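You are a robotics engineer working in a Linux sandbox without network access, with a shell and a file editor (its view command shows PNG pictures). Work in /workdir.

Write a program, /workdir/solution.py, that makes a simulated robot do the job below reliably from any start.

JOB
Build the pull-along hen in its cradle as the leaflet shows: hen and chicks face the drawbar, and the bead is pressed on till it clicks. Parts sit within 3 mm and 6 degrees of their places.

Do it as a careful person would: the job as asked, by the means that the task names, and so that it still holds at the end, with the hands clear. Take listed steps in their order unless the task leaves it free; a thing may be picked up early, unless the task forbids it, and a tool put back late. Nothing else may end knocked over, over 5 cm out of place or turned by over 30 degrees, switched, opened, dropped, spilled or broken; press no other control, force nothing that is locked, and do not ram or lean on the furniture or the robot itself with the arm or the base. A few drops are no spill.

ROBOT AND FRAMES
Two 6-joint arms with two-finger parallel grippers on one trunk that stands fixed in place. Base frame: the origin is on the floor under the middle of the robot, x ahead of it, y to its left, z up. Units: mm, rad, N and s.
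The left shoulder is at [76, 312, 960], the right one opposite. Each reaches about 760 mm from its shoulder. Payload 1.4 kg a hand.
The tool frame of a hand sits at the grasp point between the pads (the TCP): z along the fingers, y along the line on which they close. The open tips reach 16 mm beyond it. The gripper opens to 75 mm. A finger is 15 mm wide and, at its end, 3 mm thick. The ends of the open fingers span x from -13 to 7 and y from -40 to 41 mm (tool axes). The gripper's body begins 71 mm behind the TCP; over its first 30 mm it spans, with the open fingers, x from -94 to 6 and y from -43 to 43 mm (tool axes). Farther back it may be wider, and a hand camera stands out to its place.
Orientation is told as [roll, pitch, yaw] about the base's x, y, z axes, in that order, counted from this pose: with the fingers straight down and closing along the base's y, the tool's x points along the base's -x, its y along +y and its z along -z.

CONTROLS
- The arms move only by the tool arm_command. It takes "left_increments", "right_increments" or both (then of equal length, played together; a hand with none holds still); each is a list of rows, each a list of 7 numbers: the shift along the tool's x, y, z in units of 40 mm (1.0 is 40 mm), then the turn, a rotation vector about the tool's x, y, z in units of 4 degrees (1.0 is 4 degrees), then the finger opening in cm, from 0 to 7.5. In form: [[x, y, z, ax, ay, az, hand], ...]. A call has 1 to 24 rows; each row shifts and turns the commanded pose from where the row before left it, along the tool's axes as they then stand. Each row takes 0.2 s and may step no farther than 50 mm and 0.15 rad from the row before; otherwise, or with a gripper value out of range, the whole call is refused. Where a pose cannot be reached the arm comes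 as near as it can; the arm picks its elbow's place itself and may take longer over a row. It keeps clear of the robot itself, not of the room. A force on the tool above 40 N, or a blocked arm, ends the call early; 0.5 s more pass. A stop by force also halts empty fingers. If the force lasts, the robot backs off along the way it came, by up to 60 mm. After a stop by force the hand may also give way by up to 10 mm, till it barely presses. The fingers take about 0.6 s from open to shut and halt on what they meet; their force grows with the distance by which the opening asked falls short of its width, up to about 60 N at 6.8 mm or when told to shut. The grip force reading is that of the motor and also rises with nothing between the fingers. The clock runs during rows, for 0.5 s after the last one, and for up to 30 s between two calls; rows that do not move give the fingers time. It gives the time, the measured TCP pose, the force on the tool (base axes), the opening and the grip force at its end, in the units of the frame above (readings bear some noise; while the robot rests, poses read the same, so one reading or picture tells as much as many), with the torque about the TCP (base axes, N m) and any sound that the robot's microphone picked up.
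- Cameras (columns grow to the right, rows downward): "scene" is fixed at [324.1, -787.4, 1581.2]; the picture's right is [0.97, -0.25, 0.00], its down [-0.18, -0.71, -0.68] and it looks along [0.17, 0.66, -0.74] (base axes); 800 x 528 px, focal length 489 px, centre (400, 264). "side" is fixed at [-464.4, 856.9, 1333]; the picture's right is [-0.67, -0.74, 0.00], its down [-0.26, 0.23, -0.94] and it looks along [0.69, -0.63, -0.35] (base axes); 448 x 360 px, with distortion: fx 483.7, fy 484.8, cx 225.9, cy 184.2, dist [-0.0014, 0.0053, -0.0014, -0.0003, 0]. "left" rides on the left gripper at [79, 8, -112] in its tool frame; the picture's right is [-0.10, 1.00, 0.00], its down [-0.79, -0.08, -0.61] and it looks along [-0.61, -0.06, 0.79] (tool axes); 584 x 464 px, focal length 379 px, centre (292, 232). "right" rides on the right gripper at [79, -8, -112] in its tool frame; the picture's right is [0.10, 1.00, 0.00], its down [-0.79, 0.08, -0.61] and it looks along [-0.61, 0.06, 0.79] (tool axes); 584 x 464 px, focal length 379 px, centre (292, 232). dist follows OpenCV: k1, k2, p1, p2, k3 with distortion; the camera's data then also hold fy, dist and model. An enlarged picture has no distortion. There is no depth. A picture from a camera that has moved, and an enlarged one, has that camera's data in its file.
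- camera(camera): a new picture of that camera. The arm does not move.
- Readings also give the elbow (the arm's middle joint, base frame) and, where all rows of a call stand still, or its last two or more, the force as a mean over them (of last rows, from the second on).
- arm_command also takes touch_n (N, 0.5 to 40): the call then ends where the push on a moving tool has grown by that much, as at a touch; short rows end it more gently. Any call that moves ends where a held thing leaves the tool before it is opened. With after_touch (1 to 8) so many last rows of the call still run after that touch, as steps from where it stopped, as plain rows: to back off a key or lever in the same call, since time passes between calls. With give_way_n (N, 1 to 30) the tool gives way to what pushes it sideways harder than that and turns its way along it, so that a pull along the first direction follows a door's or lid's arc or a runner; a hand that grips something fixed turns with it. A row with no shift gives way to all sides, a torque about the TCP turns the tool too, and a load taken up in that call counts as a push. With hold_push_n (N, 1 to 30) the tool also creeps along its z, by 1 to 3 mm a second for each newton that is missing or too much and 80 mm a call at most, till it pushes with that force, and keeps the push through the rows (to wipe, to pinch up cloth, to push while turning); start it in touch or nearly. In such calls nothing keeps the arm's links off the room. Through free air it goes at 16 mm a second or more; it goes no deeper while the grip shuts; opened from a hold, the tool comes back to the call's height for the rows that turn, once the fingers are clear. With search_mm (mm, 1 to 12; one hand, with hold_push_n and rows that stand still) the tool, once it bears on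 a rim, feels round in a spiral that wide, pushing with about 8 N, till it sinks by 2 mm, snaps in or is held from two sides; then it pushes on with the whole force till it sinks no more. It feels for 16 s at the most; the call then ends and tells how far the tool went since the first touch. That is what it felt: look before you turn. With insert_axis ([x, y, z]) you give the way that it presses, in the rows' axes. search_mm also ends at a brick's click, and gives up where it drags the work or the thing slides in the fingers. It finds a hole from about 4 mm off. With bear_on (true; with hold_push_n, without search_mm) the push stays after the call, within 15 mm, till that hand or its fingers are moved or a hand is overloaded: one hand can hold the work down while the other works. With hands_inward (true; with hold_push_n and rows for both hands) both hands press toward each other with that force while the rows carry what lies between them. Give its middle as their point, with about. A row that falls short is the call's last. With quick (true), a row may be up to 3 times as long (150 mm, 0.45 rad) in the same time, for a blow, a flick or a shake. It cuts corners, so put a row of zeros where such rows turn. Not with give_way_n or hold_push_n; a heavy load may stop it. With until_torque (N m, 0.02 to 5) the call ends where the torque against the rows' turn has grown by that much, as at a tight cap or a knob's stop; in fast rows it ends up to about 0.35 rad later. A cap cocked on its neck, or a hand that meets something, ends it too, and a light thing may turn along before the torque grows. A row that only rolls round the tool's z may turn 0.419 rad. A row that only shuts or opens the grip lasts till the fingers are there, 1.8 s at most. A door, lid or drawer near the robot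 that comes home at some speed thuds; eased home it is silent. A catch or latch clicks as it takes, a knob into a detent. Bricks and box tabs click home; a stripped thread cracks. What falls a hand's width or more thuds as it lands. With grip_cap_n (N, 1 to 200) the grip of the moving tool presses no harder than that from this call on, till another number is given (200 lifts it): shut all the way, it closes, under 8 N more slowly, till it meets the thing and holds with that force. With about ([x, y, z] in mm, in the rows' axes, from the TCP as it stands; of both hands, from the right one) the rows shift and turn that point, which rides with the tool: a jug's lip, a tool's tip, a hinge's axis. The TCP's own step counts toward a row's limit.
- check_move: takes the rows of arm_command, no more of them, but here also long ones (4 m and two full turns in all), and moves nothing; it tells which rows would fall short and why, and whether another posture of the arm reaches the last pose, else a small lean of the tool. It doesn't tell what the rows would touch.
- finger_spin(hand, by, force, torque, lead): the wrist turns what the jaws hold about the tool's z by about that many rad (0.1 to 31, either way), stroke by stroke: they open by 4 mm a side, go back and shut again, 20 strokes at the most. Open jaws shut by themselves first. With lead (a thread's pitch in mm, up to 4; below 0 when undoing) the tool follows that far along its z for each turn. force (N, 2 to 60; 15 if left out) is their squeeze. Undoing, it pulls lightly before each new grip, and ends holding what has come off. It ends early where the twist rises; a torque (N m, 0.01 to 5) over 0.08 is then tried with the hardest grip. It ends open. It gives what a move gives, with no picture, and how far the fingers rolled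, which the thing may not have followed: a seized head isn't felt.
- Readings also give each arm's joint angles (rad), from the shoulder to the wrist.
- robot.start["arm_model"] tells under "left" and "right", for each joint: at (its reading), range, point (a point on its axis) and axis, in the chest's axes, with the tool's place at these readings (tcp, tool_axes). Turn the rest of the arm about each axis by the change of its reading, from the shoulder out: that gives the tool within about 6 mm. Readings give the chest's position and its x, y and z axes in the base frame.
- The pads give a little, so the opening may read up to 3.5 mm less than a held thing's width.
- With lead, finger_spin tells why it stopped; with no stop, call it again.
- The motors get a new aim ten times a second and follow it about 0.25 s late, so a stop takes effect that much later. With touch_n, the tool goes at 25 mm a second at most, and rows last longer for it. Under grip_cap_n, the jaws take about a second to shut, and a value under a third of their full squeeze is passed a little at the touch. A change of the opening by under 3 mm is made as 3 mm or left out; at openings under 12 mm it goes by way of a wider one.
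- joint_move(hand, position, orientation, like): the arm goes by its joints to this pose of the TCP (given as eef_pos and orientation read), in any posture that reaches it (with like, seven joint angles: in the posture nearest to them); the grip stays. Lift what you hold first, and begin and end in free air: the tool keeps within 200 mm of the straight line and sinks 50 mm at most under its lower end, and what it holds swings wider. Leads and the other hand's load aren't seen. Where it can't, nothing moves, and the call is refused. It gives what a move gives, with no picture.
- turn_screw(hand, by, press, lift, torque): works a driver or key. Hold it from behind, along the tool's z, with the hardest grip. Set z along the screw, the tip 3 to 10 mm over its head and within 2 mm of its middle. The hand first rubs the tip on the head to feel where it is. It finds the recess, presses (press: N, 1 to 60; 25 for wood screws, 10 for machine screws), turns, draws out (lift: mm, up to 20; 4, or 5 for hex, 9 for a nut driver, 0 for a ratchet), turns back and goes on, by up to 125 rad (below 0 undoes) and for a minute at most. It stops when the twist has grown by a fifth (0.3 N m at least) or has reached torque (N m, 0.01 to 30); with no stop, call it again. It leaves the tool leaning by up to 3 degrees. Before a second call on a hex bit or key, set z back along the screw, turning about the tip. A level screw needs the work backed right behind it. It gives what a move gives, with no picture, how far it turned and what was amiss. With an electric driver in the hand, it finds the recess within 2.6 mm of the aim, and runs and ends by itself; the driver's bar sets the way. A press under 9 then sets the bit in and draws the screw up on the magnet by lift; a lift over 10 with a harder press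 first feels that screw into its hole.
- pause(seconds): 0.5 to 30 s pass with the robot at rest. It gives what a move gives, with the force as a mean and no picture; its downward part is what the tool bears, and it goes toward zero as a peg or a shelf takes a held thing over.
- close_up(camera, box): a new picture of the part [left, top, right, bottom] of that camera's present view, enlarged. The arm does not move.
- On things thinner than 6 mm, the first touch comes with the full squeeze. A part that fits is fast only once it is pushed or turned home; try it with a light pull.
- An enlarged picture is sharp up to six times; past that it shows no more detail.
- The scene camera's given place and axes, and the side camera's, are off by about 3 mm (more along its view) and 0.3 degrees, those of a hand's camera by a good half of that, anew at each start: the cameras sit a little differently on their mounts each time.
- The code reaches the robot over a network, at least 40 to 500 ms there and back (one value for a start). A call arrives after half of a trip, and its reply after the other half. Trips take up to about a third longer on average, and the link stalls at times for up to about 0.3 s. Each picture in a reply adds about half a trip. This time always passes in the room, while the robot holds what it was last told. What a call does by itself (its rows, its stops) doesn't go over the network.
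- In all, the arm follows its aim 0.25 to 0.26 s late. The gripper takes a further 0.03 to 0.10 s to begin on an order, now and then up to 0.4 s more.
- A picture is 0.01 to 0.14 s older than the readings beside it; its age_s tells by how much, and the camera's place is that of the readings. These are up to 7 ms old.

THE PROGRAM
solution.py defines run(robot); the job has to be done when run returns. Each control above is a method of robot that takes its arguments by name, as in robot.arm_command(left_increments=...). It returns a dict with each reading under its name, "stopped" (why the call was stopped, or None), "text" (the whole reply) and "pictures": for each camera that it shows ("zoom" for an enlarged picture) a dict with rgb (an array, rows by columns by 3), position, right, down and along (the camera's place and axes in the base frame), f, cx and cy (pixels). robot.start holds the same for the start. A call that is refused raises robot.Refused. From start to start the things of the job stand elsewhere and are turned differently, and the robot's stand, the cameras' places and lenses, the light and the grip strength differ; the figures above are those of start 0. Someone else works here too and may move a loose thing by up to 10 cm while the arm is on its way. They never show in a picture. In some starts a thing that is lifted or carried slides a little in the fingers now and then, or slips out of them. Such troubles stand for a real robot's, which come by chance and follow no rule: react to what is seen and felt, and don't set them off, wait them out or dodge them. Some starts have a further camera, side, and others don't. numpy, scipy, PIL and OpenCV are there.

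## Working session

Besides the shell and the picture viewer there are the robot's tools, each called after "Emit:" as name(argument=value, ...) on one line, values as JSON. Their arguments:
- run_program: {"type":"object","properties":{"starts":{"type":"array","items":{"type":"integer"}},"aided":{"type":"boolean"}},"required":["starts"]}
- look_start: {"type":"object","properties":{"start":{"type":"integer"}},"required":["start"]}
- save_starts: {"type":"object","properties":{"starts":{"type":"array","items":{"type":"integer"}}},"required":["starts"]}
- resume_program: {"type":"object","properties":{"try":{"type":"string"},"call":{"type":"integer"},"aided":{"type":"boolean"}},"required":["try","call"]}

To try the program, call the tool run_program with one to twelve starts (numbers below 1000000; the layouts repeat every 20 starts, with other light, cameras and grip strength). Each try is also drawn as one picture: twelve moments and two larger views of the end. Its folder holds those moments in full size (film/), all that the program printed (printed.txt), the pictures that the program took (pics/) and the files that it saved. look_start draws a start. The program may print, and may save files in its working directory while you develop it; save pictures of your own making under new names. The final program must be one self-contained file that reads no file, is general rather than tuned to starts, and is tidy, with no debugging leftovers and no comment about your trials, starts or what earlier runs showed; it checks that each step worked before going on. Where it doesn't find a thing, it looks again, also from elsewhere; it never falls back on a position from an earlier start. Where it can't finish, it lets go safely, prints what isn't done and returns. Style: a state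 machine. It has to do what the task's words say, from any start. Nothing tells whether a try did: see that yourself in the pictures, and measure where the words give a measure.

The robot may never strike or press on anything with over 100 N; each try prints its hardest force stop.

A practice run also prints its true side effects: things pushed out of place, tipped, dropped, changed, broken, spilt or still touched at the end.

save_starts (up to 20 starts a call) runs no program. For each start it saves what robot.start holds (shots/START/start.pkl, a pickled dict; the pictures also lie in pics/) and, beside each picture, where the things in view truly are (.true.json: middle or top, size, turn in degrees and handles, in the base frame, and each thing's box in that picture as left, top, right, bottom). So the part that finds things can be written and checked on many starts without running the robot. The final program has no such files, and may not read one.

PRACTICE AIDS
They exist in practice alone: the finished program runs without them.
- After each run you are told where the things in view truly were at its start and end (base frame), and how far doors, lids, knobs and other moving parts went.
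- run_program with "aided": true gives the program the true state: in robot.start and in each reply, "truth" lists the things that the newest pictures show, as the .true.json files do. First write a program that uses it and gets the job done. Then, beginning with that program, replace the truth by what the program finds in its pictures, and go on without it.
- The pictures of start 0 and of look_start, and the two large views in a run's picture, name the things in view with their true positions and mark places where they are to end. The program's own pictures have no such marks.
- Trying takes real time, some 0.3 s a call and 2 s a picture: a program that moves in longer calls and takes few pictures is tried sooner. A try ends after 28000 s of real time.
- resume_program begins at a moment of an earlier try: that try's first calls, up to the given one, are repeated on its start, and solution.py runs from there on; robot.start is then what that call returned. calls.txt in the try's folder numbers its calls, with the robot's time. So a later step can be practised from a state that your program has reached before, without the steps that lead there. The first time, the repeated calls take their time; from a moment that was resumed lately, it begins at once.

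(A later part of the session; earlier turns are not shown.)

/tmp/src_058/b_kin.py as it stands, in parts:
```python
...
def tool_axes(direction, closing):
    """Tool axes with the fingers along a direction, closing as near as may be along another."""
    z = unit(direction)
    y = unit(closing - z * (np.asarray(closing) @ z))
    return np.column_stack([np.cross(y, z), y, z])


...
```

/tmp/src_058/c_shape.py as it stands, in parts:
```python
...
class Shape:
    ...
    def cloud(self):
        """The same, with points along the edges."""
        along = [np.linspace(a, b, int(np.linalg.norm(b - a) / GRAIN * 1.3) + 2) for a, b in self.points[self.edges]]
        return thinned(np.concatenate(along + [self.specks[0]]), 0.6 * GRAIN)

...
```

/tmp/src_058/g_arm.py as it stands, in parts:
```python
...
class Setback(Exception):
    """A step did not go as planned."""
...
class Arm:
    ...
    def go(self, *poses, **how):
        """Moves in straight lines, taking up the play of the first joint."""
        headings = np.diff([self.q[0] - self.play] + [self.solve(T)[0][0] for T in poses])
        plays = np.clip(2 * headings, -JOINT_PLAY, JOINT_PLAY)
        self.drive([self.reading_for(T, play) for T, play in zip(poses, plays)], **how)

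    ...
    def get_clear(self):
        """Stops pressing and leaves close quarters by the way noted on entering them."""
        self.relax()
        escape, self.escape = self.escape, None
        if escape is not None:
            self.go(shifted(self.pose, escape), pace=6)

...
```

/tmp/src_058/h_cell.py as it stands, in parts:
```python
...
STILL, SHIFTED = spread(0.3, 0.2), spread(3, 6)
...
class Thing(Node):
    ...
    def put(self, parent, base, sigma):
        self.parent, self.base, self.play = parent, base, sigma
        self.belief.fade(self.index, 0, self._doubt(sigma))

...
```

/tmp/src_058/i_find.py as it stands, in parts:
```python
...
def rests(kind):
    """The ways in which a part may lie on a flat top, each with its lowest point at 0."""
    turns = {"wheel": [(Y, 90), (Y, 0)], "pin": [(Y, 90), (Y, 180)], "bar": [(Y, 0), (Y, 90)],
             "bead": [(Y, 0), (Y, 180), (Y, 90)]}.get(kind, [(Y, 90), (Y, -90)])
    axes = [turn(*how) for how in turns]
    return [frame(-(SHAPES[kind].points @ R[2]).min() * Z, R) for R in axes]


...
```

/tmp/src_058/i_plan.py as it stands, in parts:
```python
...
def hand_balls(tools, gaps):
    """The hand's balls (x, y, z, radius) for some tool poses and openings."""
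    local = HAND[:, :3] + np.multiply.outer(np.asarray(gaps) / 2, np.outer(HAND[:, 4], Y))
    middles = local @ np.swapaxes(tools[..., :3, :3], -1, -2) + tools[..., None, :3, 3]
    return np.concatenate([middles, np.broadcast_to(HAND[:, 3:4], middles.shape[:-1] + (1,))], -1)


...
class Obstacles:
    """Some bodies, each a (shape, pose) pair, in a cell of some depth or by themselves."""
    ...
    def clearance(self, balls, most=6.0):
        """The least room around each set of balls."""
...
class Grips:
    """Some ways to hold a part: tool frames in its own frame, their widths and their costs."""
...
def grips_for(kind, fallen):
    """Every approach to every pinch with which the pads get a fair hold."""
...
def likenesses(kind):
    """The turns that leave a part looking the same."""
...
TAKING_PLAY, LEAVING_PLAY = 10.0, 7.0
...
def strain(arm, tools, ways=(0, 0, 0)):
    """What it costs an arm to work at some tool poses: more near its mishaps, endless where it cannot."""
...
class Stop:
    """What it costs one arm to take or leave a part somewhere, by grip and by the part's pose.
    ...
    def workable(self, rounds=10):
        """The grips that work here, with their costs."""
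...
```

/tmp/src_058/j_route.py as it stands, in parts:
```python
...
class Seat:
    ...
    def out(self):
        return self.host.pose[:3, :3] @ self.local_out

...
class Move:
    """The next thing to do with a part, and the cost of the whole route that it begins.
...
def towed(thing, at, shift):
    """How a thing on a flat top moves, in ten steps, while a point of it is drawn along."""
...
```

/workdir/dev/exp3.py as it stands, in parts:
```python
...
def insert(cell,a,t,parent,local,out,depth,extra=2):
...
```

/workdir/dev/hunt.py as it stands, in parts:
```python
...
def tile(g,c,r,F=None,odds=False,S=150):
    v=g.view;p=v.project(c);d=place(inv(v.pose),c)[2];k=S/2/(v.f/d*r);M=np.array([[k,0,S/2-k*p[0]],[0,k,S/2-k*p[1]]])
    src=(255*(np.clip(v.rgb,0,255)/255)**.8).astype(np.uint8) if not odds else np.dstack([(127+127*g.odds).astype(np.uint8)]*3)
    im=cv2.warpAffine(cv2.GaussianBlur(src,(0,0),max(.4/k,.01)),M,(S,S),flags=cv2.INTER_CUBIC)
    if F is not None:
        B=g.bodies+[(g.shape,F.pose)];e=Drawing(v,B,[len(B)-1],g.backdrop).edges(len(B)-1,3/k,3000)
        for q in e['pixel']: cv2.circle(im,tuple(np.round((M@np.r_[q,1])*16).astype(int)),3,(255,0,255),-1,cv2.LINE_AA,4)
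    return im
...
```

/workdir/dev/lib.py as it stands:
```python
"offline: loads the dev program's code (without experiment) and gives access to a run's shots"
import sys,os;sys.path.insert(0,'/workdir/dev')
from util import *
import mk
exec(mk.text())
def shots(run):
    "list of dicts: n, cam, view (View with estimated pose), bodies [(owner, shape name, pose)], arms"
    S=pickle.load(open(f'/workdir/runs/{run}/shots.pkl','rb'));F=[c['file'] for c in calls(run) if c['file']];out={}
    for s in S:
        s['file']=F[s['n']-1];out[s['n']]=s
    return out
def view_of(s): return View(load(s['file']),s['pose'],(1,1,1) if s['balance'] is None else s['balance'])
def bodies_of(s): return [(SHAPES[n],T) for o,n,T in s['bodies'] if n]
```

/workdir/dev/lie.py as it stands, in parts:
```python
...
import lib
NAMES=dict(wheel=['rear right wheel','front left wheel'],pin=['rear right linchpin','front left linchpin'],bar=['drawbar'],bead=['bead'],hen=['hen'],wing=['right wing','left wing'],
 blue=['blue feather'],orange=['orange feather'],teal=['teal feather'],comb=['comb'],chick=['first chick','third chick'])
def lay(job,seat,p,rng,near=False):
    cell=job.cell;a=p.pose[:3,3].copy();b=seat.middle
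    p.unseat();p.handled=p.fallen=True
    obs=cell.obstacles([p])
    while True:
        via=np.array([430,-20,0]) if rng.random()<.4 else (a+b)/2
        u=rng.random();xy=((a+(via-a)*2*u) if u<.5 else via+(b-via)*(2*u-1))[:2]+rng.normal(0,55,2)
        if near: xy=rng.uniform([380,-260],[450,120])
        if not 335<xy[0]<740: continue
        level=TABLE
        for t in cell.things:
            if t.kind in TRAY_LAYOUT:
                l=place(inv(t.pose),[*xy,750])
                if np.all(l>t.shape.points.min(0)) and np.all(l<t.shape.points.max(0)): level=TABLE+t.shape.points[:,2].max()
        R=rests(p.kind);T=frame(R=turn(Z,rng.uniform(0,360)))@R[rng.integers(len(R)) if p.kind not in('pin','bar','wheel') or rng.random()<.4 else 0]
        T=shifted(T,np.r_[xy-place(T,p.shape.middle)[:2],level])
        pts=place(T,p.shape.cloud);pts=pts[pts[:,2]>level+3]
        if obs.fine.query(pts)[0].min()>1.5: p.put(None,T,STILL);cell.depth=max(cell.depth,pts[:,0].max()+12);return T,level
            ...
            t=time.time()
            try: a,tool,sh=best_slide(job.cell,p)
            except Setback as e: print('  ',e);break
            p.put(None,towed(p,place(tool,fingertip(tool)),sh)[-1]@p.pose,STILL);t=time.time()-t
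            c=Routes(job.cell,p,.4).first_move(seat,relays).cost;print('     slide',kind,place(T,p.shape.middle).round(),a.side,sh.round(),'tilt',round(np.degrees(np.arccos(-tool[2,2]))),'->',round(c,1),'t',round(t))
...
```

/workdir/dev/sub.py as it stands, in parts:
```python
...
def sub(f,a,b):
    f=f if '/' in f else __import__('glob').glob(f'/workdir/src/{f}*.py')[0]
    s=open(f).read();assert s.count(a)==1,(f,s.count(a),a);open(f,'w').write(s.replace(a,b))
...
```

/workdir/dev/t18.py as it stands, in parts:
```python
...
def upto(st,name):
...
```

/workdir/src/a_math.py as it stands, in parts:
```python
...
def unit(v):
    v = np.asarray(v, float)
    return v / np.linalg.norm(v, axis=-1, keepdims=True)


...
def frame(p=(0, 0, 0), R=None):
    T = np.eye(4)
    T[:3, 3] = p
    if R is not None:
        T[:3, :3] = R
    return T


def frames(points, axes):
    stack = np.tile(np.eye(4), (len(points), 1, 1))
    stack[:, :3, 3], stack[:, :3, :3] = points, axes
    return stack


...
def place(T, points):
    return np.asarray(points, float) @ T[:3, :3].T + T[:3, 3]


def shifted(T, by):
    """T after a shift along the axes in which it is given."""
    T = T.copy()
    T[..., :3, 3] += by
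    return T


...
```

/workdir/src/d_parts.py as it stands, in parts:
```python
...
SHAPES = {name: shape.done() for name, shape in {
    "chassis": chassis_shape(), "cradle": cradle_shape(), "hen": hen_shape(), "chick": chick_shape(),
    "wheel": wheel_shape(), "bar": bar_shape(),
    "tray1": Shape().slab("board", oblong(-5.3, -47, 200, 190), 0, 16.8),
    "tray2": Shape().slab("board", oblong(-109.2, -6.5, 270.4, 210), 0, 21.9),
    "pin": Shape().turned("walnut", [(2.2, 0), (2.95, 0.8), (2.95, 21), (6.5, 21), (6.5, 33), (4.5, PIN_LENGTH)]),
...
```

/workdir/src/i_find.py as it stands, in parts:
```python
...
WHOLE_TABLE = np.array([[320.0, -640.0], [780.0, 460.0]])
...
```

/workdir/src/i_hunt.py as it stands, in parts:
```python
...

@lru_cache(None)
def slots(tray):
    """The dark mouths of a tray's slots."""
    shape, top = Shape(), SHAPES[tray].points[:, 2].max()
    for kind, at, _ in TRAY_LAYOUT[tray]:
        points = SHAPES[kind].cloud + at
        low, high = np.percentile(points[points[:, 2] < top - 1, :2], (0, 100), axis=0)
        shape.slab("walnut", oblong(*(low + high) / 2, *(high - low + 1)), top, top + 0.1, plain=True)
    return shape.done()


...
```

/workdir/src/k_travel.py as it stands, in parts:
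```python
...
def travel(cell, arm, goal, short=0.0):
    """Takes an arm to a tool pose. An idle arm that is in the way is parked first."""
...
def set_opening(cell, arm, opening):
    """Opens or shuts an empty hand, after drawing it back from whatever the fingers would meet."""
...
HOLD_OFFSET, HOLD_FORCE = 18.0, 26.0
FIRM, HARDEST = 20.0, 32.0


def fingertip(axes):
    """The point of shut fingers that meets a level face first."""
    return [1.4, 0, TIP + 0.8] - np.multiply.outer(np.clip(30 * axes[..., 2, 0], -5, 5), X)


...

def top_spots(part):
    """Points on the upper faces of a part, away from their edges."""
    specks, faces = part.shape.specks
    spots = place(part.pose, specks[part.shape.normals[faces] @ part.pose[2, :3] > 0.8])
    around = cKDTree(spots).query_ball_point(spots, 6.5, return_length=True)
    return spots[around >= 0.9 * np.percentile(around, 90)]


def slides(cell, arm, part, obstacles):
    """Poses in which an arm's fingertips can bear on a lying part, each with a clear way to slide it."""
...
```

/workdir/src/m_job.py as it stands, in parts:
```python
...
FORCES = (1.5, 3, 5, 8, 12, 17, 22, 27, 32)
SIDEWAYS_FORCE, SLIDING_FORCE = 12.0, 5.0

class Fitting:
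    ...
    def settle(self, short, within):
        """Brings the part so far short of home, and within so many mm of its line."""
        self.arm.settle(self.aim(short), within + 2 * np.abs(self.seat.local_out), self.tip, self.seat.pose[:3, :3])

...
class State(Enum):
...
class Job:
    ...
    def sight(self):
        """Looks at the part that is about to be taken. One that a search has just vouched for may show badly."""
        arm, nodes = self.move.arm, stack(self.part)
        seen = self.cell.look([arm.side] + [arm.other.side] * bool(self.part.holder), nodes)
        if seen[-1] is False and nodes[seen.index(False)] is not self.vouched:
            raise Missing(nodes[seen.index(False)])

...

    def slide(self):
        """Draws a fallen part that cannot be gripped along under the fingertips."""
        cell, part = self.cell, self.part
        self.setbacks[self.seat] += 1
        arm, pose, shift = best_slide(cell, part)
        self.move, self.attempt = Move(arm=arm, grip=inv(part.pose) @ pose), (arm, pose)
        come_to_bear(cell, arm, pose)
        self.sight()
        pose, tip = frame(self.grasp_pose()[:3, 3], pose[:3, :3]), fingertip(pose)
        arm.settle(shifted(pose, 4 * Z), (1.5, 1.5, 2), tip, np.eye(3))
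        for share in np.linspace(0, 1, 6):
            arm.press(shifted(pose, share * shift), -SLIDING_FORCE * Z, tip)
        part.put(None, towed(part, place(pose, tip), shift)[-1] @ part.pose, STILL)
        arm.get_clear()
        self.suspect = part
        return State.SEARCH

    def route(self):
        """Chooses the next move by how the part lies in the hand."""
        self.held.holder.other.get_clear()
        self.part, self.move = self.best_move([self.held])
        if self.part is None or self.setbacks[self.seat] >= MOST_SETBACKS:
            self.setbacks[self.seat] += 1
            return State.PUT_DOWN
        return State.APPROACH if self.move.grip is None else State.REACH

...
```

```bash
cd /workdir && cat dev/sub.py && python3 - <<'E'
import sys;sys.path.insert(0,'dev')
from sub import *
f='/workdir/src/k_travel.py';t=open(f).read()
t=t[:t.index('def top_spots(part):')]+'''def slides(arm, part, obstacles):
    """Ways for an arm's fingertips to push a lying part: the cost, their first pose, their shift and the part's."""
    random, count = np.random.default_rng(0), 60000
    points, itself = place(part.pose, part.shape.sparse), Obstacles([(part.shape, part.pose)])
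    middle = np.r_[points[:, :2].mean(0), points[:, 2].min() + 3.5]
    axes, shifts = Rotation.random(count, random_state=0).as_matrix(), random.normal(0, 65, (count, 3)) * [1, 1, 0]
    tips = middle - unit(shifts) * random.uniform(8, part.shape.radius + 30, (count, 1))
    tools = frames(tips - np.einsum("nij,nj->ni", axes, fingertip(axes)), axes)
    cost = strain(arm, tools, 28 * Z) + strain(arm, shifted(tools, shifts), 28 * Z) + 6 * (1 + tools[:, 2, 2])
    ends, margin = (middle + shifts)[:, :2], part.shape.radius + 25
    sane = np.all((ends > WHOLE_TABLE[0] + margin) & (ends < WHOLE_TABLE[1] - [0, margin]), 1)
    body = points[points[:, 2] > middle[2] + 1.5]
    least = min(obstacles.fine.query(body)[0].min() - 1.5, 2)
    for k in np.nonzero(sane & np.isfinite(cost) & (tools[:, 2, 2] < -0.4) & (np.linalg.norm(shifts, axis=1) > 20))[0]:
        hand, way = hand_balls(tools[k], PUSHING_GAP), np.append(unit(shifts[k]), 0)
        if itself.clearance(hand + np.outer((0, 10, 20), [0, 0, 1, 0])[:, None]).min() > 3 and obstacles.clearance(hand) > 1.5:
            run_up = 2 * np.argmax(itself.clearance(hand + np.outer(range(0, 16, 2), way)[:, None]) < 0)
            stroke, shares = shifts[k] + run_up * way[:3], np.linspace(0, 1, 12)[:, None, None]
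            if (run_up and obstacles.clearance(hand + shares * np.append(stroke, 0)).min() > 1.5 and obstacles.clearance(
                    np.c_[body, np.ones(len(body))] + shares * np.append(shifts[k], 0)).min() > least):
                yield cost[k], tools[k], stroke, shifts[k]


def best_slide(cell, part):
    """The arm and its way to push a fallen part to where it offers the most grips, or else far."""
    obstacles, grips, plans = cell.obstacles([part]), grips_for(part.kind, True), []
    some = Grips(grips.frames[::5], grips.widths[::5], grips.costs[::5])
    for arm in cell.arms.values():
        for cost, tool, stroke, shift in itertools.islice(slides(arm, part, obstacles), 150):
            poses = shifted(part.pose, shift) @ likenesses(part.kind)[::3]
            offered = Stop(arm, some, poses, 0, 20 * Z, TAKING_PLAY, obstacles, 0.4).workable(2)
            length = np.linalg.norm(shift)
            merit = np.log(np.exp(-offered.costs / 4).sum()) - length / 150 if len(offered.costs) else length / 50 - 20
            plans.append((merit - cost / 10 - shift[0] / 50, arm, tool, stroke, shift))
    if not plans:
        raise Setback(f"the {part.kind} lies out of reach")
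    return max(plans, key=lambda plan: plan[0])[1:]
'''
t=t.replace("FIRM, HARDEST = 20.0, 32.0\n","FIRM, HARDEST = 20.0, 32.0\nPUSHING_GAP = 6.0\n")
open(f,'w').write(t)
f='/workdir/src/m_job.py';t=open(f).read()
a=t.index('    def slide(self):');b=t.index('    def route(self):')
t=t[:a]+'''    def slide(self):
        """Pushes a fallen part that cannot be gripped to a better place."""
        cell, part = self.cell, self.part
        self.setbacks[self.seat] += 1
        arm, pose, stroke, shift = best_slide(cell, part)
        self.move, self.attempt, planned = Move(arm=arm), (arm, pose), part.pose
        set_opening(cell, arm, PUSHING_GAP)
        travel(cell, arm, shifted(pose, 28 * Z))
        self.sight()
        arm.escape, self.suspect = 30 * Z - 6 * unit(stroke), part
        pose = shifted(pose, (place(part.pose, part.shape.middle) - place(planned, part.shape.middle)) * [1, 1, 0])
        arm.settle(shifted(pose, 8 * Z), (2, 2, 2), fingertip(pose), np.eye(3))
        arm.settle(pose, (2, 2, 1), fingertip(pose), np.eye(3))
        part.put(None, shifted(part.pose, shift), STILL)
        arm.go(shifted(pose, stroke), pace=6)
        arm.get_clear()
        return State.SEARCH

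'''+t[b:]
t=t.replace("SIDEWAYS_FORCE, SLIDING_FORCE = 12.0, 5.0","SIDEWAYS_FORCE = 12.0")
open(f,'w').write(t)
sub('/workdir/dev/lie.py',"a,tool,sh=best_slide","a,tool,_,sh=best_slide")
sub('/workdir/dev/lie.py',"towed(p,place(tool,fingertip(tool)),sh)[-1]@p.pose","shifted(p.pose,sh)")
E
dev/b full; cd dev; timeout 550 python3 lie.py 14 1 blue comb orange; cat drop.py fulldrop.py base.py
```

```text
import os;os.chdir('/workdir')
def sub(f,a,b):
    f=f if '/' in f else __import__('glob').glob(f'/workdir/src/{f}*.py')[0]
    s=open(f).read();assert s.count(a)==1,(f,s.count(a),a);open(f,'w').write(s.replace(a,b))
def between(f,a,b,new):
    "replaces from a up to (not including) b"
    f=f if '/' in f else __import__('glob').glob(f'/workdir/src/{f}*.py')[0]
    s=open(f).read();assert s.count(a)==1,(f,s.count(a),a);i=s.index(a);j=s.index(b,i+1) if b else len(s);open(f,'w').write(s[:i]+new+s[j:])
# practice only: the program lets go of parts in mid-air, to exercise its own recovery
DEV['stop']=0;DEV['dropped']=set();DEV['skipped']=[]
_send2=Arm._send
def send2(self,rows,**kw):
    job=DEV.get('job');part=job and job.held
    if part and part.holder is self and DEV['tag'].split()[0] in('approach','reach') and len(rows)>=6 and job.seat not in DEV['dropped']:
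        rng=DEV['rng'];DEV['dropped'].add(job.seat)
        if rng.random()<DEV['odds'].get(part.kind,DEV['odds']['*']):
            k=int(rng.integers(1,len(rows)-2));R=[[*(s/ROW_UNITS),0] for s in rows[:k+2]];R[-1][6]=R[-2][6]=min(self.gap+12,75)/10
            R+=[[0]*6+[R[-1][6]]]
            r=self.robot.arm_command(**{self.side+'_increments':R[:24]});r=self.robot.arm_command(**{self.side+'_increments':[[0]*6+[7.5]]*3})
            r=self.robot.arm_command(**{self.side+'_increments':[[0]*7]},grip_cap_n=200)
            self.note(r);self.aim,self.pressing=self.read,False
            print('TRUE DROP',job.seat.name,'from',self.pose[:3,3].round(),'gap',self.gap)
            raise Setback('let go in practice')
    _send2(self,rows,**kw)
Arm._send=send2
_finish=Job.finish
def finish(self):
    seat=self.seat
    if seat is None or seat.done: return _finish(self)
    print('TRUE FAILED',seat.name);DEV['skipped'].append(seat.name)
    for s in self.seats:
        if s is seat or s.host.kind==seat.kind or (seat.kind,s.kind)==('bar','bead'): s.done=True
    for t in [t for t in self.cell.things if t.kind==seat.kind and t.fallen and not t.seat and not t.holder and t.kind in('wheel','pin','wing','chick')]: self.cell.things.remove(t)
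    for t in [t for t in self.cell.things if not t.known]:
        self.cell.things.remove(t)
        if t.kind!=seat.kind: return State.DONE
    return State.CHOOSE if not self.held else State.DONE
Job.finish=finish
_inspect=Job.inspect
Job.inspect=lambda self:State.FINISH if DEV['skipped'] else _inspect(self)
_search=Job.search
def search(self):
    t=self.suspect;r=_search(self);print('TRUE FOUND',t.kind,place(t.pose,t.shape.middle).round(),'up',t.pose[2,:3],t.seat and t.seat.name);return r
Job.search=search
def dropping(job,robot,odds):
    DEV.update(job=job,rng=np.random.default_rng(int(abs(robot.start['pictures']['scene']['position'][0])*10) if 'scene' in robot.start['pictures'] else 0),odds=odds)
def body(robot):
    job=Job(robot);dropping(job,robot,{'*':1,'wheel':.35,'pin':.35,'chick':.5,'wing':.6});job.run()
run=devrun(body)
def loud(f,self):
    try: return f(self)
    except (ArithmeticError,LookupError,ValueError):
        import traceback;traceback.print_exc(file=sys.stdout);raise
def traced(name):
    f=getattr(Job,name)
    def g(self):
        t=time.process_time();DEV['tag']=self.cell.robot.tag=name+' '+(self.seat.name if self.seat else '')
        if name=='choose' and DEV.get('ck',1) and hasattr(self.cell.robot,'log'): checkpoint(self,next((s.name for s in self.seats if not s.done),'end'))
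        print(f'== {name} [{self.seat.name if self.seat else ""}] call {DEV.get("base",0)+len(self.cell.robot.log)-1} pic {DEV["n"]} cpu {t:.0f}');r=loud(f,self)
        if name in('choose','route') and r in(State.REACH,State.APPROACH):
            m=self.move;print('   ->',self.seat.name,m.arm.side,f'cost {m.cost:.1f}',('put '+m.seat.name+('' if m.seat is m.seat.whole else ' PERCH')+' '+str(six(offset(np.eye(4),m.pose)))) if m.grip is None else f'grip w {m.width:.1f} dir {(self.part.pose@m.grip)[:3,2]}'+(' MEET' if m.meeting is not None else ''))
        if name=='grasp': print('   in hand',six(offset(self.move.grip,inv(self.part.local))),'gap',round(self.move.arm.gap,1),'width',round(self.move.width,1))
        if name=='survey': print('   found',[(t.kind,t.pose[:3,3].round(1).tolist(),round(yaw_of(t.pose),1)) if t.found else t.kind+' MISSING' for t in self.cell.things if t.parent is None])
        if DEV.get('until') and name=='choose' and self.seat and self.seat.name==DEV['until']: return State.DONE
        if DEV.get('stop') and name=='recover' and sum(self.setbacks.values())>=DEV['stop']: return State.DONE
        return r
    setattr(Job,name,g)
for s in State:
    if hasattr(Job,s.name.lower()): traced(s.name.lower())
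def err6(seat,pose):
    rel=inv(seat.pose)@pose;return six(offset(np.eye(4),rel@inv(nearest_likeness(seat.kind,rel))))
def chassis6(cell): return six(cell.belief.x[cell.chassis.index])
_watch=Fitting.watch
def watch(self):
    try: _watch(self)
    finally: print('   watch',err6(self.seat,self.part.pose),'hold',six(offset(self.planned_hold,self.part.local)),'ch',chassis6(self.cell)[[0,1,4]])
Fitting.watch=watch
_adv=Fitting.advance
def adv(self,step,force):
    r=_adv(self,step,force);a=self.arm;print(f'   advance F {force} ->',err6(self.seat,self.part.pose),'read',np.array(a.robot.log[-1][2][a.side+'_ft_force']));return r
Fitting.advance=adv
_judge=Job.judge
def judge(self,seat,sides):
    r=_judge(self,seat,sides);print('   judge',seat.name,*sides,r and r.name,err6(seat,seat.part.pose));return r
Job.judge=judge
_settle=Arm.settle
def settle(self,*a,**k):
    n=len(self.robot.log);_settle(self,*a,**k);print(f'    # settle {self.side} {len(self.robot.log)-n} calls miss',self.miss(a[0],*a[2:3]))
Arm.settle=settle
_vp=viewpoint
def viewpoint(*a):
    r=_vp(*a);print(f'    # viewpoint {a[1].side} {r[1]:.2f}');return r
_press=Arm.press
def press(self,T,force,point=(0,0,0),**k):
    _press(self,T,force,point,**k)
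    if self.gap<3: print('   bear',self.side,round(np.linalg.norm(force),1),'miss',self.miss(T,point),'z',round(place(self.pose,point)[2],1),'dir',T[:3,2])
Arm.press=press
_study=study
def study(cell,part,*a):
    t=time.process_time();spot=place(part.pose,part.shape.middle);DEV['finds']=[];r=_study(cell,part,*a)
    far=lambda a,b:apart(a.pose@nearest_likeness(part.kind,inv(a.pose)@b.pose),b.pose)[1]>20
    print('TRUE STUDY',part.kind,'held' if part.holder else '',spot.round(),'pic',DEV['n'],r and f"-> {r.pivot[:3,3].round()} up {r.pose[2,:3]} sure {r.sureness:.2f} rival {max([f.merit/r.merit for f in DEV['finds'] if far(r,f)] or [0]):.2f}"+(f" moved {six(offset(part.pose,r.pose@inv(nearest_likeness(part.kind,inv(part.pose)@r.pose))))}" if part.holder else ''),f'cpu {time.process_time()-t:.0f}')
    if DEV['finds']:
        G=DEV['glimpses'];F=r or max(DEV['finds'],key=lambda f:f.merit);tiles=[]
        for g in G:
            v=g.view;c=F.pivot[:3,3];p=v.project(c);k=75/(v.f/place(inv(v.pose),c)[2]*(1.15*g.shape.radius+6));M=np.array([[k,0,75-k*p[0]],[0,k,75-k*p[1]]])
            im=cv2.warpAffine(cv2.GaussianBlur((255*(np.clip(v.rgb,0,255)/255)**.8).astype(np.uint8),(0,0),.4/abs(k)),M,(150,150));B=g.bodies+[(g.shape,F.pose)]
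            for q in Drawing(v,B,[len(B)-1],g.backdrop).edges(len(B)-1,4/abs(k),3000)['pixel']: cv2.circle(im,tuple(np.round((M@np.r_[q,1])*16).astype(int)),3,(255,0,255),-1,cv2.LINE_AA,4)
            tiles.append(im)
        im=np.hstack((tiles+[tiles[0]*0]*3)[:3]);cv2.putText(im,f"{DEV['n']} {r.sureness if r else -9:.2f}",(2,12),0,.45,(255,255,0));cv2.imwrite(f'study_{DEV["n"]:04d}.png',im[...,::-1])
    return r
_Fi=Finding.__init__
def Fi(self,glimpses,pivot):
    _Fi(self,glimpses,pivot);DEV['finds'].append(self);DEV['glimpses']=glimpses
Finding.__init__=FiTraceback (most recent call last):
  File "/workdir/dev/lie.py", line 29, in <module>
    st=int(rng.integers(20));job,seat,p=upto(st,NAMES[kind][i%len(NAMES[kind])]);T,level=lay(job,seat,p,rng,near)
                                                                                         ~~~^^^^^^^^^^^^^^^^^^^^^
  File "/workdir/dev/lie.py", line 20, in lay
    R=rests(p.kind);T=frame(R=turn(Z,rng.uniform(0,360)))@R[rng.integers(len(R)) if p.kind not in('pin','bar','wheel') or rng.random()<.4 else 0]
      ^^^^^
NameError: name 'rests' is not defined. Did you mean: 'rect'?
```

```bash
cd /workdir/dev && grep -h -B1 -A22 "^def rests" /tmp/src_056/*.py | sed '/^$/,$d' > /tmp/rests.py; cat /tmp/rests.py; python3 - <<'E'
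t=open('/workdir/dev/lie.py').read()
t=t.replace("NAMES=dict(","from scipy.spatial import ConvexHull\n"+open('/tmp/rests.py').read()+"NAMES=dict(",1)
t=t.replace("        if near: xy=","        if os.environ.get('FAR'): xy=rng.uniform([610,-420],[735,250])\n        if near: xy=")
open('/workdir/dev/lie.py','w').write(t)
E
(FAR=1 timeout 500 python3 lie.py 8 1 blue comb > /tmp/l1.txt 2>&1 &) ; FAR=1 timeout 500 python3 lie.py 8 2 orange hen wing; sleep 5; cat /tmp/l1.txt
```

```text
Traceback (most recent call last):
  File "/workdir/dev/lie.py", line 31, in <module>
    st=int(rng.integers(20));job,seat,p=upto(st,NAMES[kind][i%len(NAMES[kind])]);T,level=lay(job,seat,p,rng,near)
                                                                                         ~~~^^^^^^^^^^^^^^^^^^^^^
  File "/workdir/dev/lie.py", line 22, in lay
    R=rests(p.kind);T=frame(R=turn(Z,rng.uniform(0,360)))@R[rng.integers(len(R)) if p.kind not in('pin','bar','wheel') or rng.random()<.4 else 0]
      ^^^^^
NameError: name 'rests' is not defined. Did you mean: 'rect'?Traceback (most recent call last):
  File "/workdir/dev/lie.py", line 31, in <module>
    st=int(rng.integers(20));job,seat,p=upto(st,NAMES[kind][i%len(NAMES[kind])]);T,level=lay(job,seat,p,rng,near)
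                                                                                         ~~~^^^^^^^^^^^^^^^^^^^^^
  File "/workdir/dev/lie.py", line 22, in lay
    R=rests(p.kind);T=frame(R=turn(Z,rng.uniform(0,360)))@R[rng.integers(len(R)) if p.kind not in('pin','bar','wheel') or rng.random()<.4 else 0]
      ^^^^^
NameError: name 'rests' is not defined. Did you mean: 'rect'?
```

```bash
cd /workdir/dev && python3 - <<'E'
t=open('/workdir/dev/lie.py').read()
t=t.replace("NAMES=dict(",'''@lru_cache(None)
def rests(kind):
    sh=SHAPES[kind];H=ConvexHull(sh.points);c=sh.cloud.mean(0);out=[]
    for n in np.unique(H.equations.round(2),axis=0):
        R=tool_axes(-unit(n[:3]),Y+.3*X+.1*Z).T;P=(sh.points-c)@R.T;low=P[P[:,2]<P[:,2].min()+.5][:,:2]
        try: m=-ConvexHull(low,qhull_options='QJ').equations[:,2].max()
        except Exception: continue
        if m>-.01: out.append((P[:,2].min(),m,frame([0,0,-(sh.points@R.T)[:,2].min()],R)))
    out.sort(key=lambda o:-o[0]);return [o[2] for o in out if o[0]>out[0][0]*1.25]
NAMES=dict(''',1)
open('/workdir/dev/lie.py','w').write(t)
E
(FAR=1 timeout 500 python3 lie.py 8 1 blue comb > /tmp/l1.txt 2>&1 &) ; FAR=1 timeout 500 python3 lie.py 8 2 orange hen wing; sleep 5; cat /tmp/l1.txt
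```

```text
   the orange lies out of reach
   orange 11 [ 694. -137.  745.] up [-1.  0.  0.] grips 0 cost inf
   the orange lies out of reach
   orange 18 [675. -22. 745.] up [1. 0. 0.] grips 0 cost inf
   the orange lies out of reach
   orange 4 [ 697. -193.  745.] up [-1.  0.  0.] grips 0 cost inf
   the orange lies out of reach
   orange 1 [722. 140. 745.] up [-1.  0.  0.] grips 0 cost inf
   the orange lies out of reach
   orange 3 [671.  -4. 745.] up [-1.  0.  0.] grips 0 cost inf
     slide orange [ 731. -268.  745.] right [ -8. 112.   0.] tilt 53 -> inf t 1
   the orange lies out of reach
   orange 8 [ 731. -268.  745.] up [1. 0. 0.] grips 0 cost inf
orange grip 0.25 route 0.25 t 17
   the hen lies out of reach
   hen 18 [672.  44. 764.] up [-1.  0. -0.] grips 0 cost inf
   the hen lies out of reach
   hen 10 [ 733. -121.  764.] up [ 1.  0. -0.] grips 0 cost inf
   the hen lies out of reach
   hen 0 [ 709. -148.  764.] up [ 1.  0. -0.] grips 0 cost inf
     slide hen [ 690. -179.  764.] right [ 4. 34. -0.] tilt 34 -> inf t 2
   the hen lies out of reach
   hen 5 [ 690. -179.  764.] up [-1.  0. -0.] grips 0 cost inf
hen grip 0.5 route 0.5 t 25
     slide wing [ 701. -294.  745.] right [ 3. 32.  0.] tilt 38 -> inf t 2
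     slide wing [ 701. -294.  745.] right [-18. -26.   0.] tilt 53 -> 29.4 t 1
   the wing lies out of reach
   wing 11 [ 694. -137.  745.] up [-1.  0.  0.] grips 0 cost inf
   the wing lies out of reach
   wing 18 [675. -22. 745.] up [1. 0. 0.] grips 0 cost inf
   the wing lies out of reach
   wing 4 [ 697. -193.  745.] up [-1.  0.  0.] grips 0 cost inf
     slide wing [722. 140. 745.] left [16. 15.  0.] tilt 42 -> inf t 1
     slide wing [722. 140. 745.] left [-8. 19.  0.] tilt 55 -> inf t 1
     slide wing [722. 140. 745.] left [-8. 19.  0.] tilt 55 -> inf t 1
   wing 1 [722. 140. 745.] up [-1.  0.  0.] grips 0 cost inf
   the wing lies out of reach
   wing 13 [666. -93. 745.] up [1. 0. 0.] grips 0 cost inf
   the wing lies out of reach
   wing 10 [ 666. -207.  745.] up [1. 0. 0.] grips 0 cost inf
wing grip 0.12 route 0.25 t 65
     slide blue [ 709. -217.  745.] right [ -9. -75.  -0.] tilt 42 -> 35.6 t 1
   the blue lies out of reach
   blue 19 [645. -95. 745.] up [-1.  0.  0.] grips 0 cost inf
   the blue lies out of reach
   blue 14 [731. -74. 745.] up [1. 0. 0.] grips 0 cost inf
   the blue lies out of reach
   blue 8 [ 676. -112.  745.] up [1. 0. 0.] grips 0 cost inf
   the blue lies out of reach
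   blue 9 [674. -78. 745.] up [1. 0. 0.] grips 0 cost inf
     slide blue [ 710. -292.  745.] right [-11.  43.  -0.] tilt 38 -> inf t 1
   the blue lies out of reach
   blue 1 [ 710. -292.  745.] up [-1.  0.  0.] grips 0 cost inf
   the blue lies out of reach
   blue 4 [611.  13. 745.] up [1. 0. 0.] grips 0 cost inf
blue grip 0.12 route 0.25 t 29
     slide comb [ 709. -217.  745.] right [ -4. -70.  -0.] tilt 38 -> 40.6 t 1
   the comb lies out of reach
   comb 19 [645. -95. 745.] up [-1.  0.  0.] grips 0 cost inf
   the comb lies out of reach
   comb 14 [731. -74. 745.] up [1. 0. 0.] grips 0 cost inf
   the comb lies out of reach
   comb 8 [ 676. -112.  745.] up [1. 0. 0.] grips 0 cost inf
   the comb lies out of reach
   comb 9 [674. -78. 745.] up [1. 0. 0.] grips 0 cost inf
     slide comb [ 710. -292.  745.] right [-1. 27. -0.] tilt 32 -> 21.6 t 1
   the comb lies out of reach
   comb 4 [611.  13. 745.] up [1. 0. 0.] grips 0 cost inf
comb grip 0.12 route 0.38 t 23
```

```bash
cd /workdir/dev && cat > t55.py <<'E'
from t18 import *
job,seat,p=upto(3,'comb');cell=job.cell
A=Rotation.random(60000,random_state=0).as_matrix();A=A[A[:,2,2]<-.2]
print('cradle',place(cell.chassis.parent.pose,cell.chassis.parent.shape.points).min(0),place(cell.chassis.parent.pose,cell.chassis.parent.shape.points).max(0))
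for y in (300,150,50,0,-50,-100,-200,-300,-450):
    row=[]
    for x in (600,630,660,690,720,750):
        T=frames(np.tile([x,y,743.],(len(A),1))-A[:,:,2]*16,A);best=99
        for a in cell.arms.values():
            ok=np.isfinite(strain(a,T,20*Z))
            if ok.any(): best=min(best,np.degrees(np.arccos(-T[ok,2,2].min())))
        row.append(round(best))
    print(y,row)
E
python3 t55.py; sed -n '/^def upto/,/^[a-z]/p' t18.py | head -30; grep -n "WHOLE_TABLE" ../src/*.py | head -3; cat ../src/b_kin.py | sed -n 1,80p
```

```text
cradle [ 512.2 -294.6  739.5] [588.2  94.4 786.7]
300 [0, 7, 12, 21, 28, 35]
150 [3, 9, 17, 23, 32, 39]
50 [14, 18, 25, 31, 40, 49]
0 [17, 23, 30, 38, 45, 60]
-50 [11, 19, 25, 31, 40, 50]
-100 [7, 14, 21, 28, 36, 43]
-200 [3, 8, 15, 21, 29, 38]
-300 [0, 7, 12, 21, 28, 35]
-450 [3, 9, 17, 23, 32, 39]
def upto(st,name):
    job=Job(Fake(st));cell=job.cell;G=TRAYS[tuple(truth(st)['walnut drawbar'][0]['centre'][:2])]
    T=dict(cradle=frame([550.2,-100.1,796.7]),tray1=np.array(G[0]),tray2=np.array(G[1]),bar=np.array(G[2]),bead=frame([*G[3],740]))
    for t in cell.things:
        if t.parent is None: t.put(None,T[t.kind],STILL);t.found=True
    for seat in job.seats:
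        job.seat=seat;p=next(p for p in cell.things if p.kind==seat.kind and p.seat not in job.seats)
        if seat.name==name: return job,seat,p
        p.unseat();seat.receive(p,STILL)
if __name__=='__main__':
../src/i_find.py:6:WHOLE_TABLE = np.array([[320.0, -640.0], [780.0, 460.0]])
../src/i_find.py:47:        self.corner, self.size = WHOLE_TABLE[0], np.ceil((WHOLE_TABLE[1] - WHOLE_TABLE[0]) / RASTER).astype(int)
../src/k_travel.py:274:    sane = np.all((ends > WHOLE_TABLE[0] + margin) & (ends < WHOLE_TABLE[1] - [0, margin]), 1)


# ---------------------------------------------------------------- kinematics

HAND_DOWN = np.diag([-1.0, 1.0, -1.0])
UPPER_ARM, FOREARM, WRIST_LINK = 264.0, 252.24, 74.0
SHOULDER_OUT, ELBOW_STEP, ELBOW_ZERO, LEAST_BEND = 20.0, 60.0, 0.2402, 0.2
TCP_FROM_WRIST = np.array([44.0, 0.0, 166.3])
JOINT_RANGE = np.array([[-2.583, 3.019], [-1.535, 2.059], [0.035, 3.054],
                        [-1.535, 1.535], [0.2, 2.94], [-2.059, 2.059]])


def tool_axes(direction, closing):
    """Tool axes with the fingers along a direction, closing as near as may be along another."""
    z = unit(direction)
    y = unit(closing - z * (np.asarray(closing) @ z))
    return np.column_stack([np.cross(y, z), y, z])


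class Chain:
    """The links of one arm: joint angles to tool pose and back."""

    def __init__(self, side, foot):
        self.sign = 1.0 if side == "left" else -1.0
        self.foot = np.asarray(foot, float)

    def joints(self, q):
        """A point on each joint's axis, the axes, and the tool's frame."""
        c, s = np.cos(q[0]), -self.sign * np.sin(q[0])
        out, across = np.array([c, s, 0.0]), np.array([-s, c, 0.0])
        pitch = q[1] + q[2] + q[3]
        upper, fore, link, fifth = (out * np.sin(a) + Z * np.cos(a) for a in
                                    (q[1], q[1] + q[2] - ELBOW_ZERO, pitch, pitch + np.pi / 2))
        shoulder = self.foot + SHOULDER_OUT * out
        elbow = shoulder + UPPER_ARM * upper
        bend = elbow + FOREARM * fore
        wrist = bend + WRIST_LINK * link
        z = link * np.sin(q[4]) - self.sign * across * np.cos(q[4])
        y = link * np.cos(q[4]) * self.sign + across * np.sin(q[4])
        c, s = np.cos(q[5]), -self.sign * np.sin(q[5])
        R = np.column_stack([fifth * c + y * s, y * c - fifth * s, z])
        return (np.array([self.foot, shoulder, elbow, bend, wrist, wrist]),
                np.array([-self.sign * Z, across, across, across, -self.sign * fifth, -self.sign * z]),
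                frame(wrist + R @ TCP_FROM_WRIST, R))

    def limbs(self, q):
        """The ends of the upper arm, the elbow's step, the forearm, the wrist and the wrist's motor."""
        (_, shoulder, elbow, bend, wrist, _), axes, _ = self.joints(q)
        step = elbow + ELBOW_STEP * rot(axes[1] * (ELBOW_ZERO - np.pi / 2)) @ unit(bend - elbow)
        return [(shoulder, elbow), (elbow, step), (step, bend), (bend, wrist), (wrist, wrist + 48 * self.sign * axes[4])]

    def tool(self, q):
        return self.joints(q)[2]

    def solve(self, T, zeros=0.0):
        """Joint angles for tool poses, and the room (mm) left to the nearest limit."""
        x, y, z = T[..., :3, 0], T[..., :3, 1], T[..., :3, 2]
        wrist = T[..., :3, 3] - T[..., :3, :3] @ TCP_FROM_WRIST - self.foot
        heading = np.arctan2(wrist[..., 1], wrist[..., 0])
        c, s = np.cos(heading), np.sin(heading)
        x_out, y_out, z_out, reach = (v[..., 0] * c + v[..., 1] * s for v in (x, y, z, wrist))
        pitch = np.arctan2(z_out, z[..., 2]) % (2 * np.pi)
        r = reach - SHOULDER_OUT - WRIST_LINK * np.sin(pitch)
        h = wrist[..., 2] - WRIST_LINK * np.cos(pitch)
        span = np.hypot(r, h)
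        elbow = np.arccos(np.clip((span ** 2 - UPPER_ARM ** 2 - FOREARM ** 2)
                                  / (2 * UPPER_ARM * FOREARM), -1, np.cos(LEAST_BEND)))
        upper = np.arctan2(r, h) - np.arctan2(FOREARM * np.sin(elbow),
                                              UPPER_ARM + FOREARM * np.cos(elbow))
        roll = np.arctan2(y[..., 2] * np.sin(pitch) - y_out * np.cos(pitch),
                          x_out * np.cos(pitch) - x[..., 2] * np.sin(pitch))
        lean = np.arccos(np.clip(self.sign * (z[..., 0] * s - z[..., 1] * c), -1, 1))
        q = np.stack([-self.sign * heading, upper, elbow + ELBOW_ZERO,
                      pitch - upper - elbow - ELBOW_ZERO, lean, -self.sign * roll], -1) - zeros
        slack = np.minimum(q - JOINT_RANGE[:, 0], JOINT_RANGE[:, 1] - q)
        return q, np.minimum(UPPER_ARM + FOREARM - span, 110 * slack.min(-1))
```

View /workdir/start0/pics/000_scene.png

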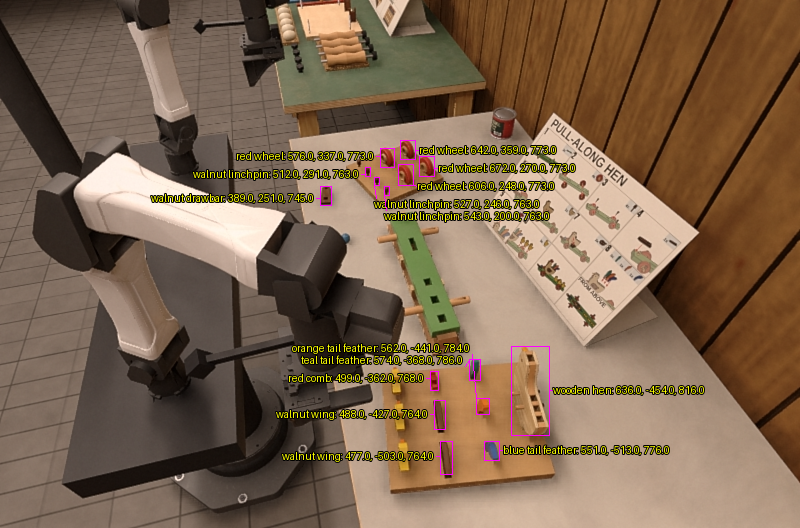

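```bash
cd /workdir && python3 - <<'E'
import sys;sys.path.insert(0,'dev')
from sub import *
sub('k_',"""    some = Grips(grips.frames[::5], grips.widths[::5], grips.costs[::5])
""","""    some = Grips(grips.frames[::5], grips.widths[::5], grips.costs[::5])
    obstacles.depth += 20
""")
E
dev/b full; cd dev; (FAR=1 timeout 500 python3 lie.py 8 1 blue comb > /tmp/l1.txt 2>&1 &) ; FAR=1 timeout 500 python3 lie.py 8 2 orange hen ; sleep 5; cat /tmp/l1.txt
```

```text
   the orange lies out of reach
   orange 11 [ 694. -137.  745.] up [-1.  0.  0.] grips 0 cost inf
   the orange lies out of reach
   orange 18 [675. -22. 745.] up [1. 0. 0.] grips 0 cost inf
   the orange lies out of reach
   orange 4 [ 697. -193.  745.] up [-1.  0.  0.] grips 0 cost inf
   the orange lies out of reach
   orange 1 [722. 140. 745.] up [-1.  0.  0.] grips 0 cost inf
   the orange lies out of reach
   orange 3 [671.  -4. 745.] up [-1.  0.  0.] grips 0 cost inf
     slide orange [ 731. -268.  745.] right [ -8. 112.   0.] tilt 53 -> inf t 1
   the orange lies out of reach
   orange 8 [ 731. -268.  745.] up [1. 0. 0.] grips 0 cost inf
orange grip 0.25 route 0.25 t 18
   the hen lies out of reach
   hen 18 [672.  44. 764.] up [-1.  0. -0.] grips 0 cost inf
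   the hen lies out of reach
   hen 10 [ 733. -121.  764.] up [ 1.  0. -0.] grips 0 cost inf
   the hen lies out of reach
   hen 0 [ 709. -148.  764.] up [ 1.  0. -0.] grips 0 cost inf
     slide hen [ 690. -179.  764.] right [ 4. 34. -0.] tilt 34 -> inf t 2
   the hen lies out of reach
   hen 5 [ 690. -179.  764.] up [-1.  0. -0.] grips 0 cost inf
hen grip 0.5 route 0.5 t 24
     slide blue [ 709. -217.  745.] right [ -9. -75.  -0.] tilt 42 -> 35.6 t 1
   the blue lies out of reach
   blue 19 [645. -95. 745.] up [-1.  0.  0.] grips 0 cost inf
   the blue lies out of reach
   blue 14 [731. -74. 745.] up [1. 0. 0.] grips 0 cost inf
   the blue lies out of reach
   blue 8 [ 676. -112.  745.] up [1. 0. 0.] grips 0 cost inf
   the blue lies out of reach
   blue 9 [674. -78. 745.] up [1. 0. 0.] grips 0 cost inf
     slide blue [ 710. -292.  745.] right [-11.  43.  -0.] tilt 38 -> inf t 1
   the blue lies out of reach
   blue 1 [ 710. -292.  745.] up [-1.  0.  0.] grips 0 cost inf
   the blue lies out of reach
   blue 4 [611.  13. 745.] up [1. 0. 0.] grips 0 cost inf
blue grip 0.12 route 0.25 t 28
     slide comb [ 709. -217.  745.] right [ -4. -70.  -0.] tilt 38 -> 40.6 t 1
   the comb lies out of reach
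   comb 19 [645. -95. 745.] up [-1.  0.  0.] grips 0 cost inf
   the comb lies out of reach
   comb 14 [731. -74. 745.] up [1. 0. 0.] grips 0 cost inf
   the comb lies out of reach
   comb 8 [ 676. -112.  745.] up [1. 0. 0.] grips 0 cost inf
   the comb lies out of reach
   comb 9 [674. -78. 745.] up [1. 0. 0.] grips 0 cost inf
```

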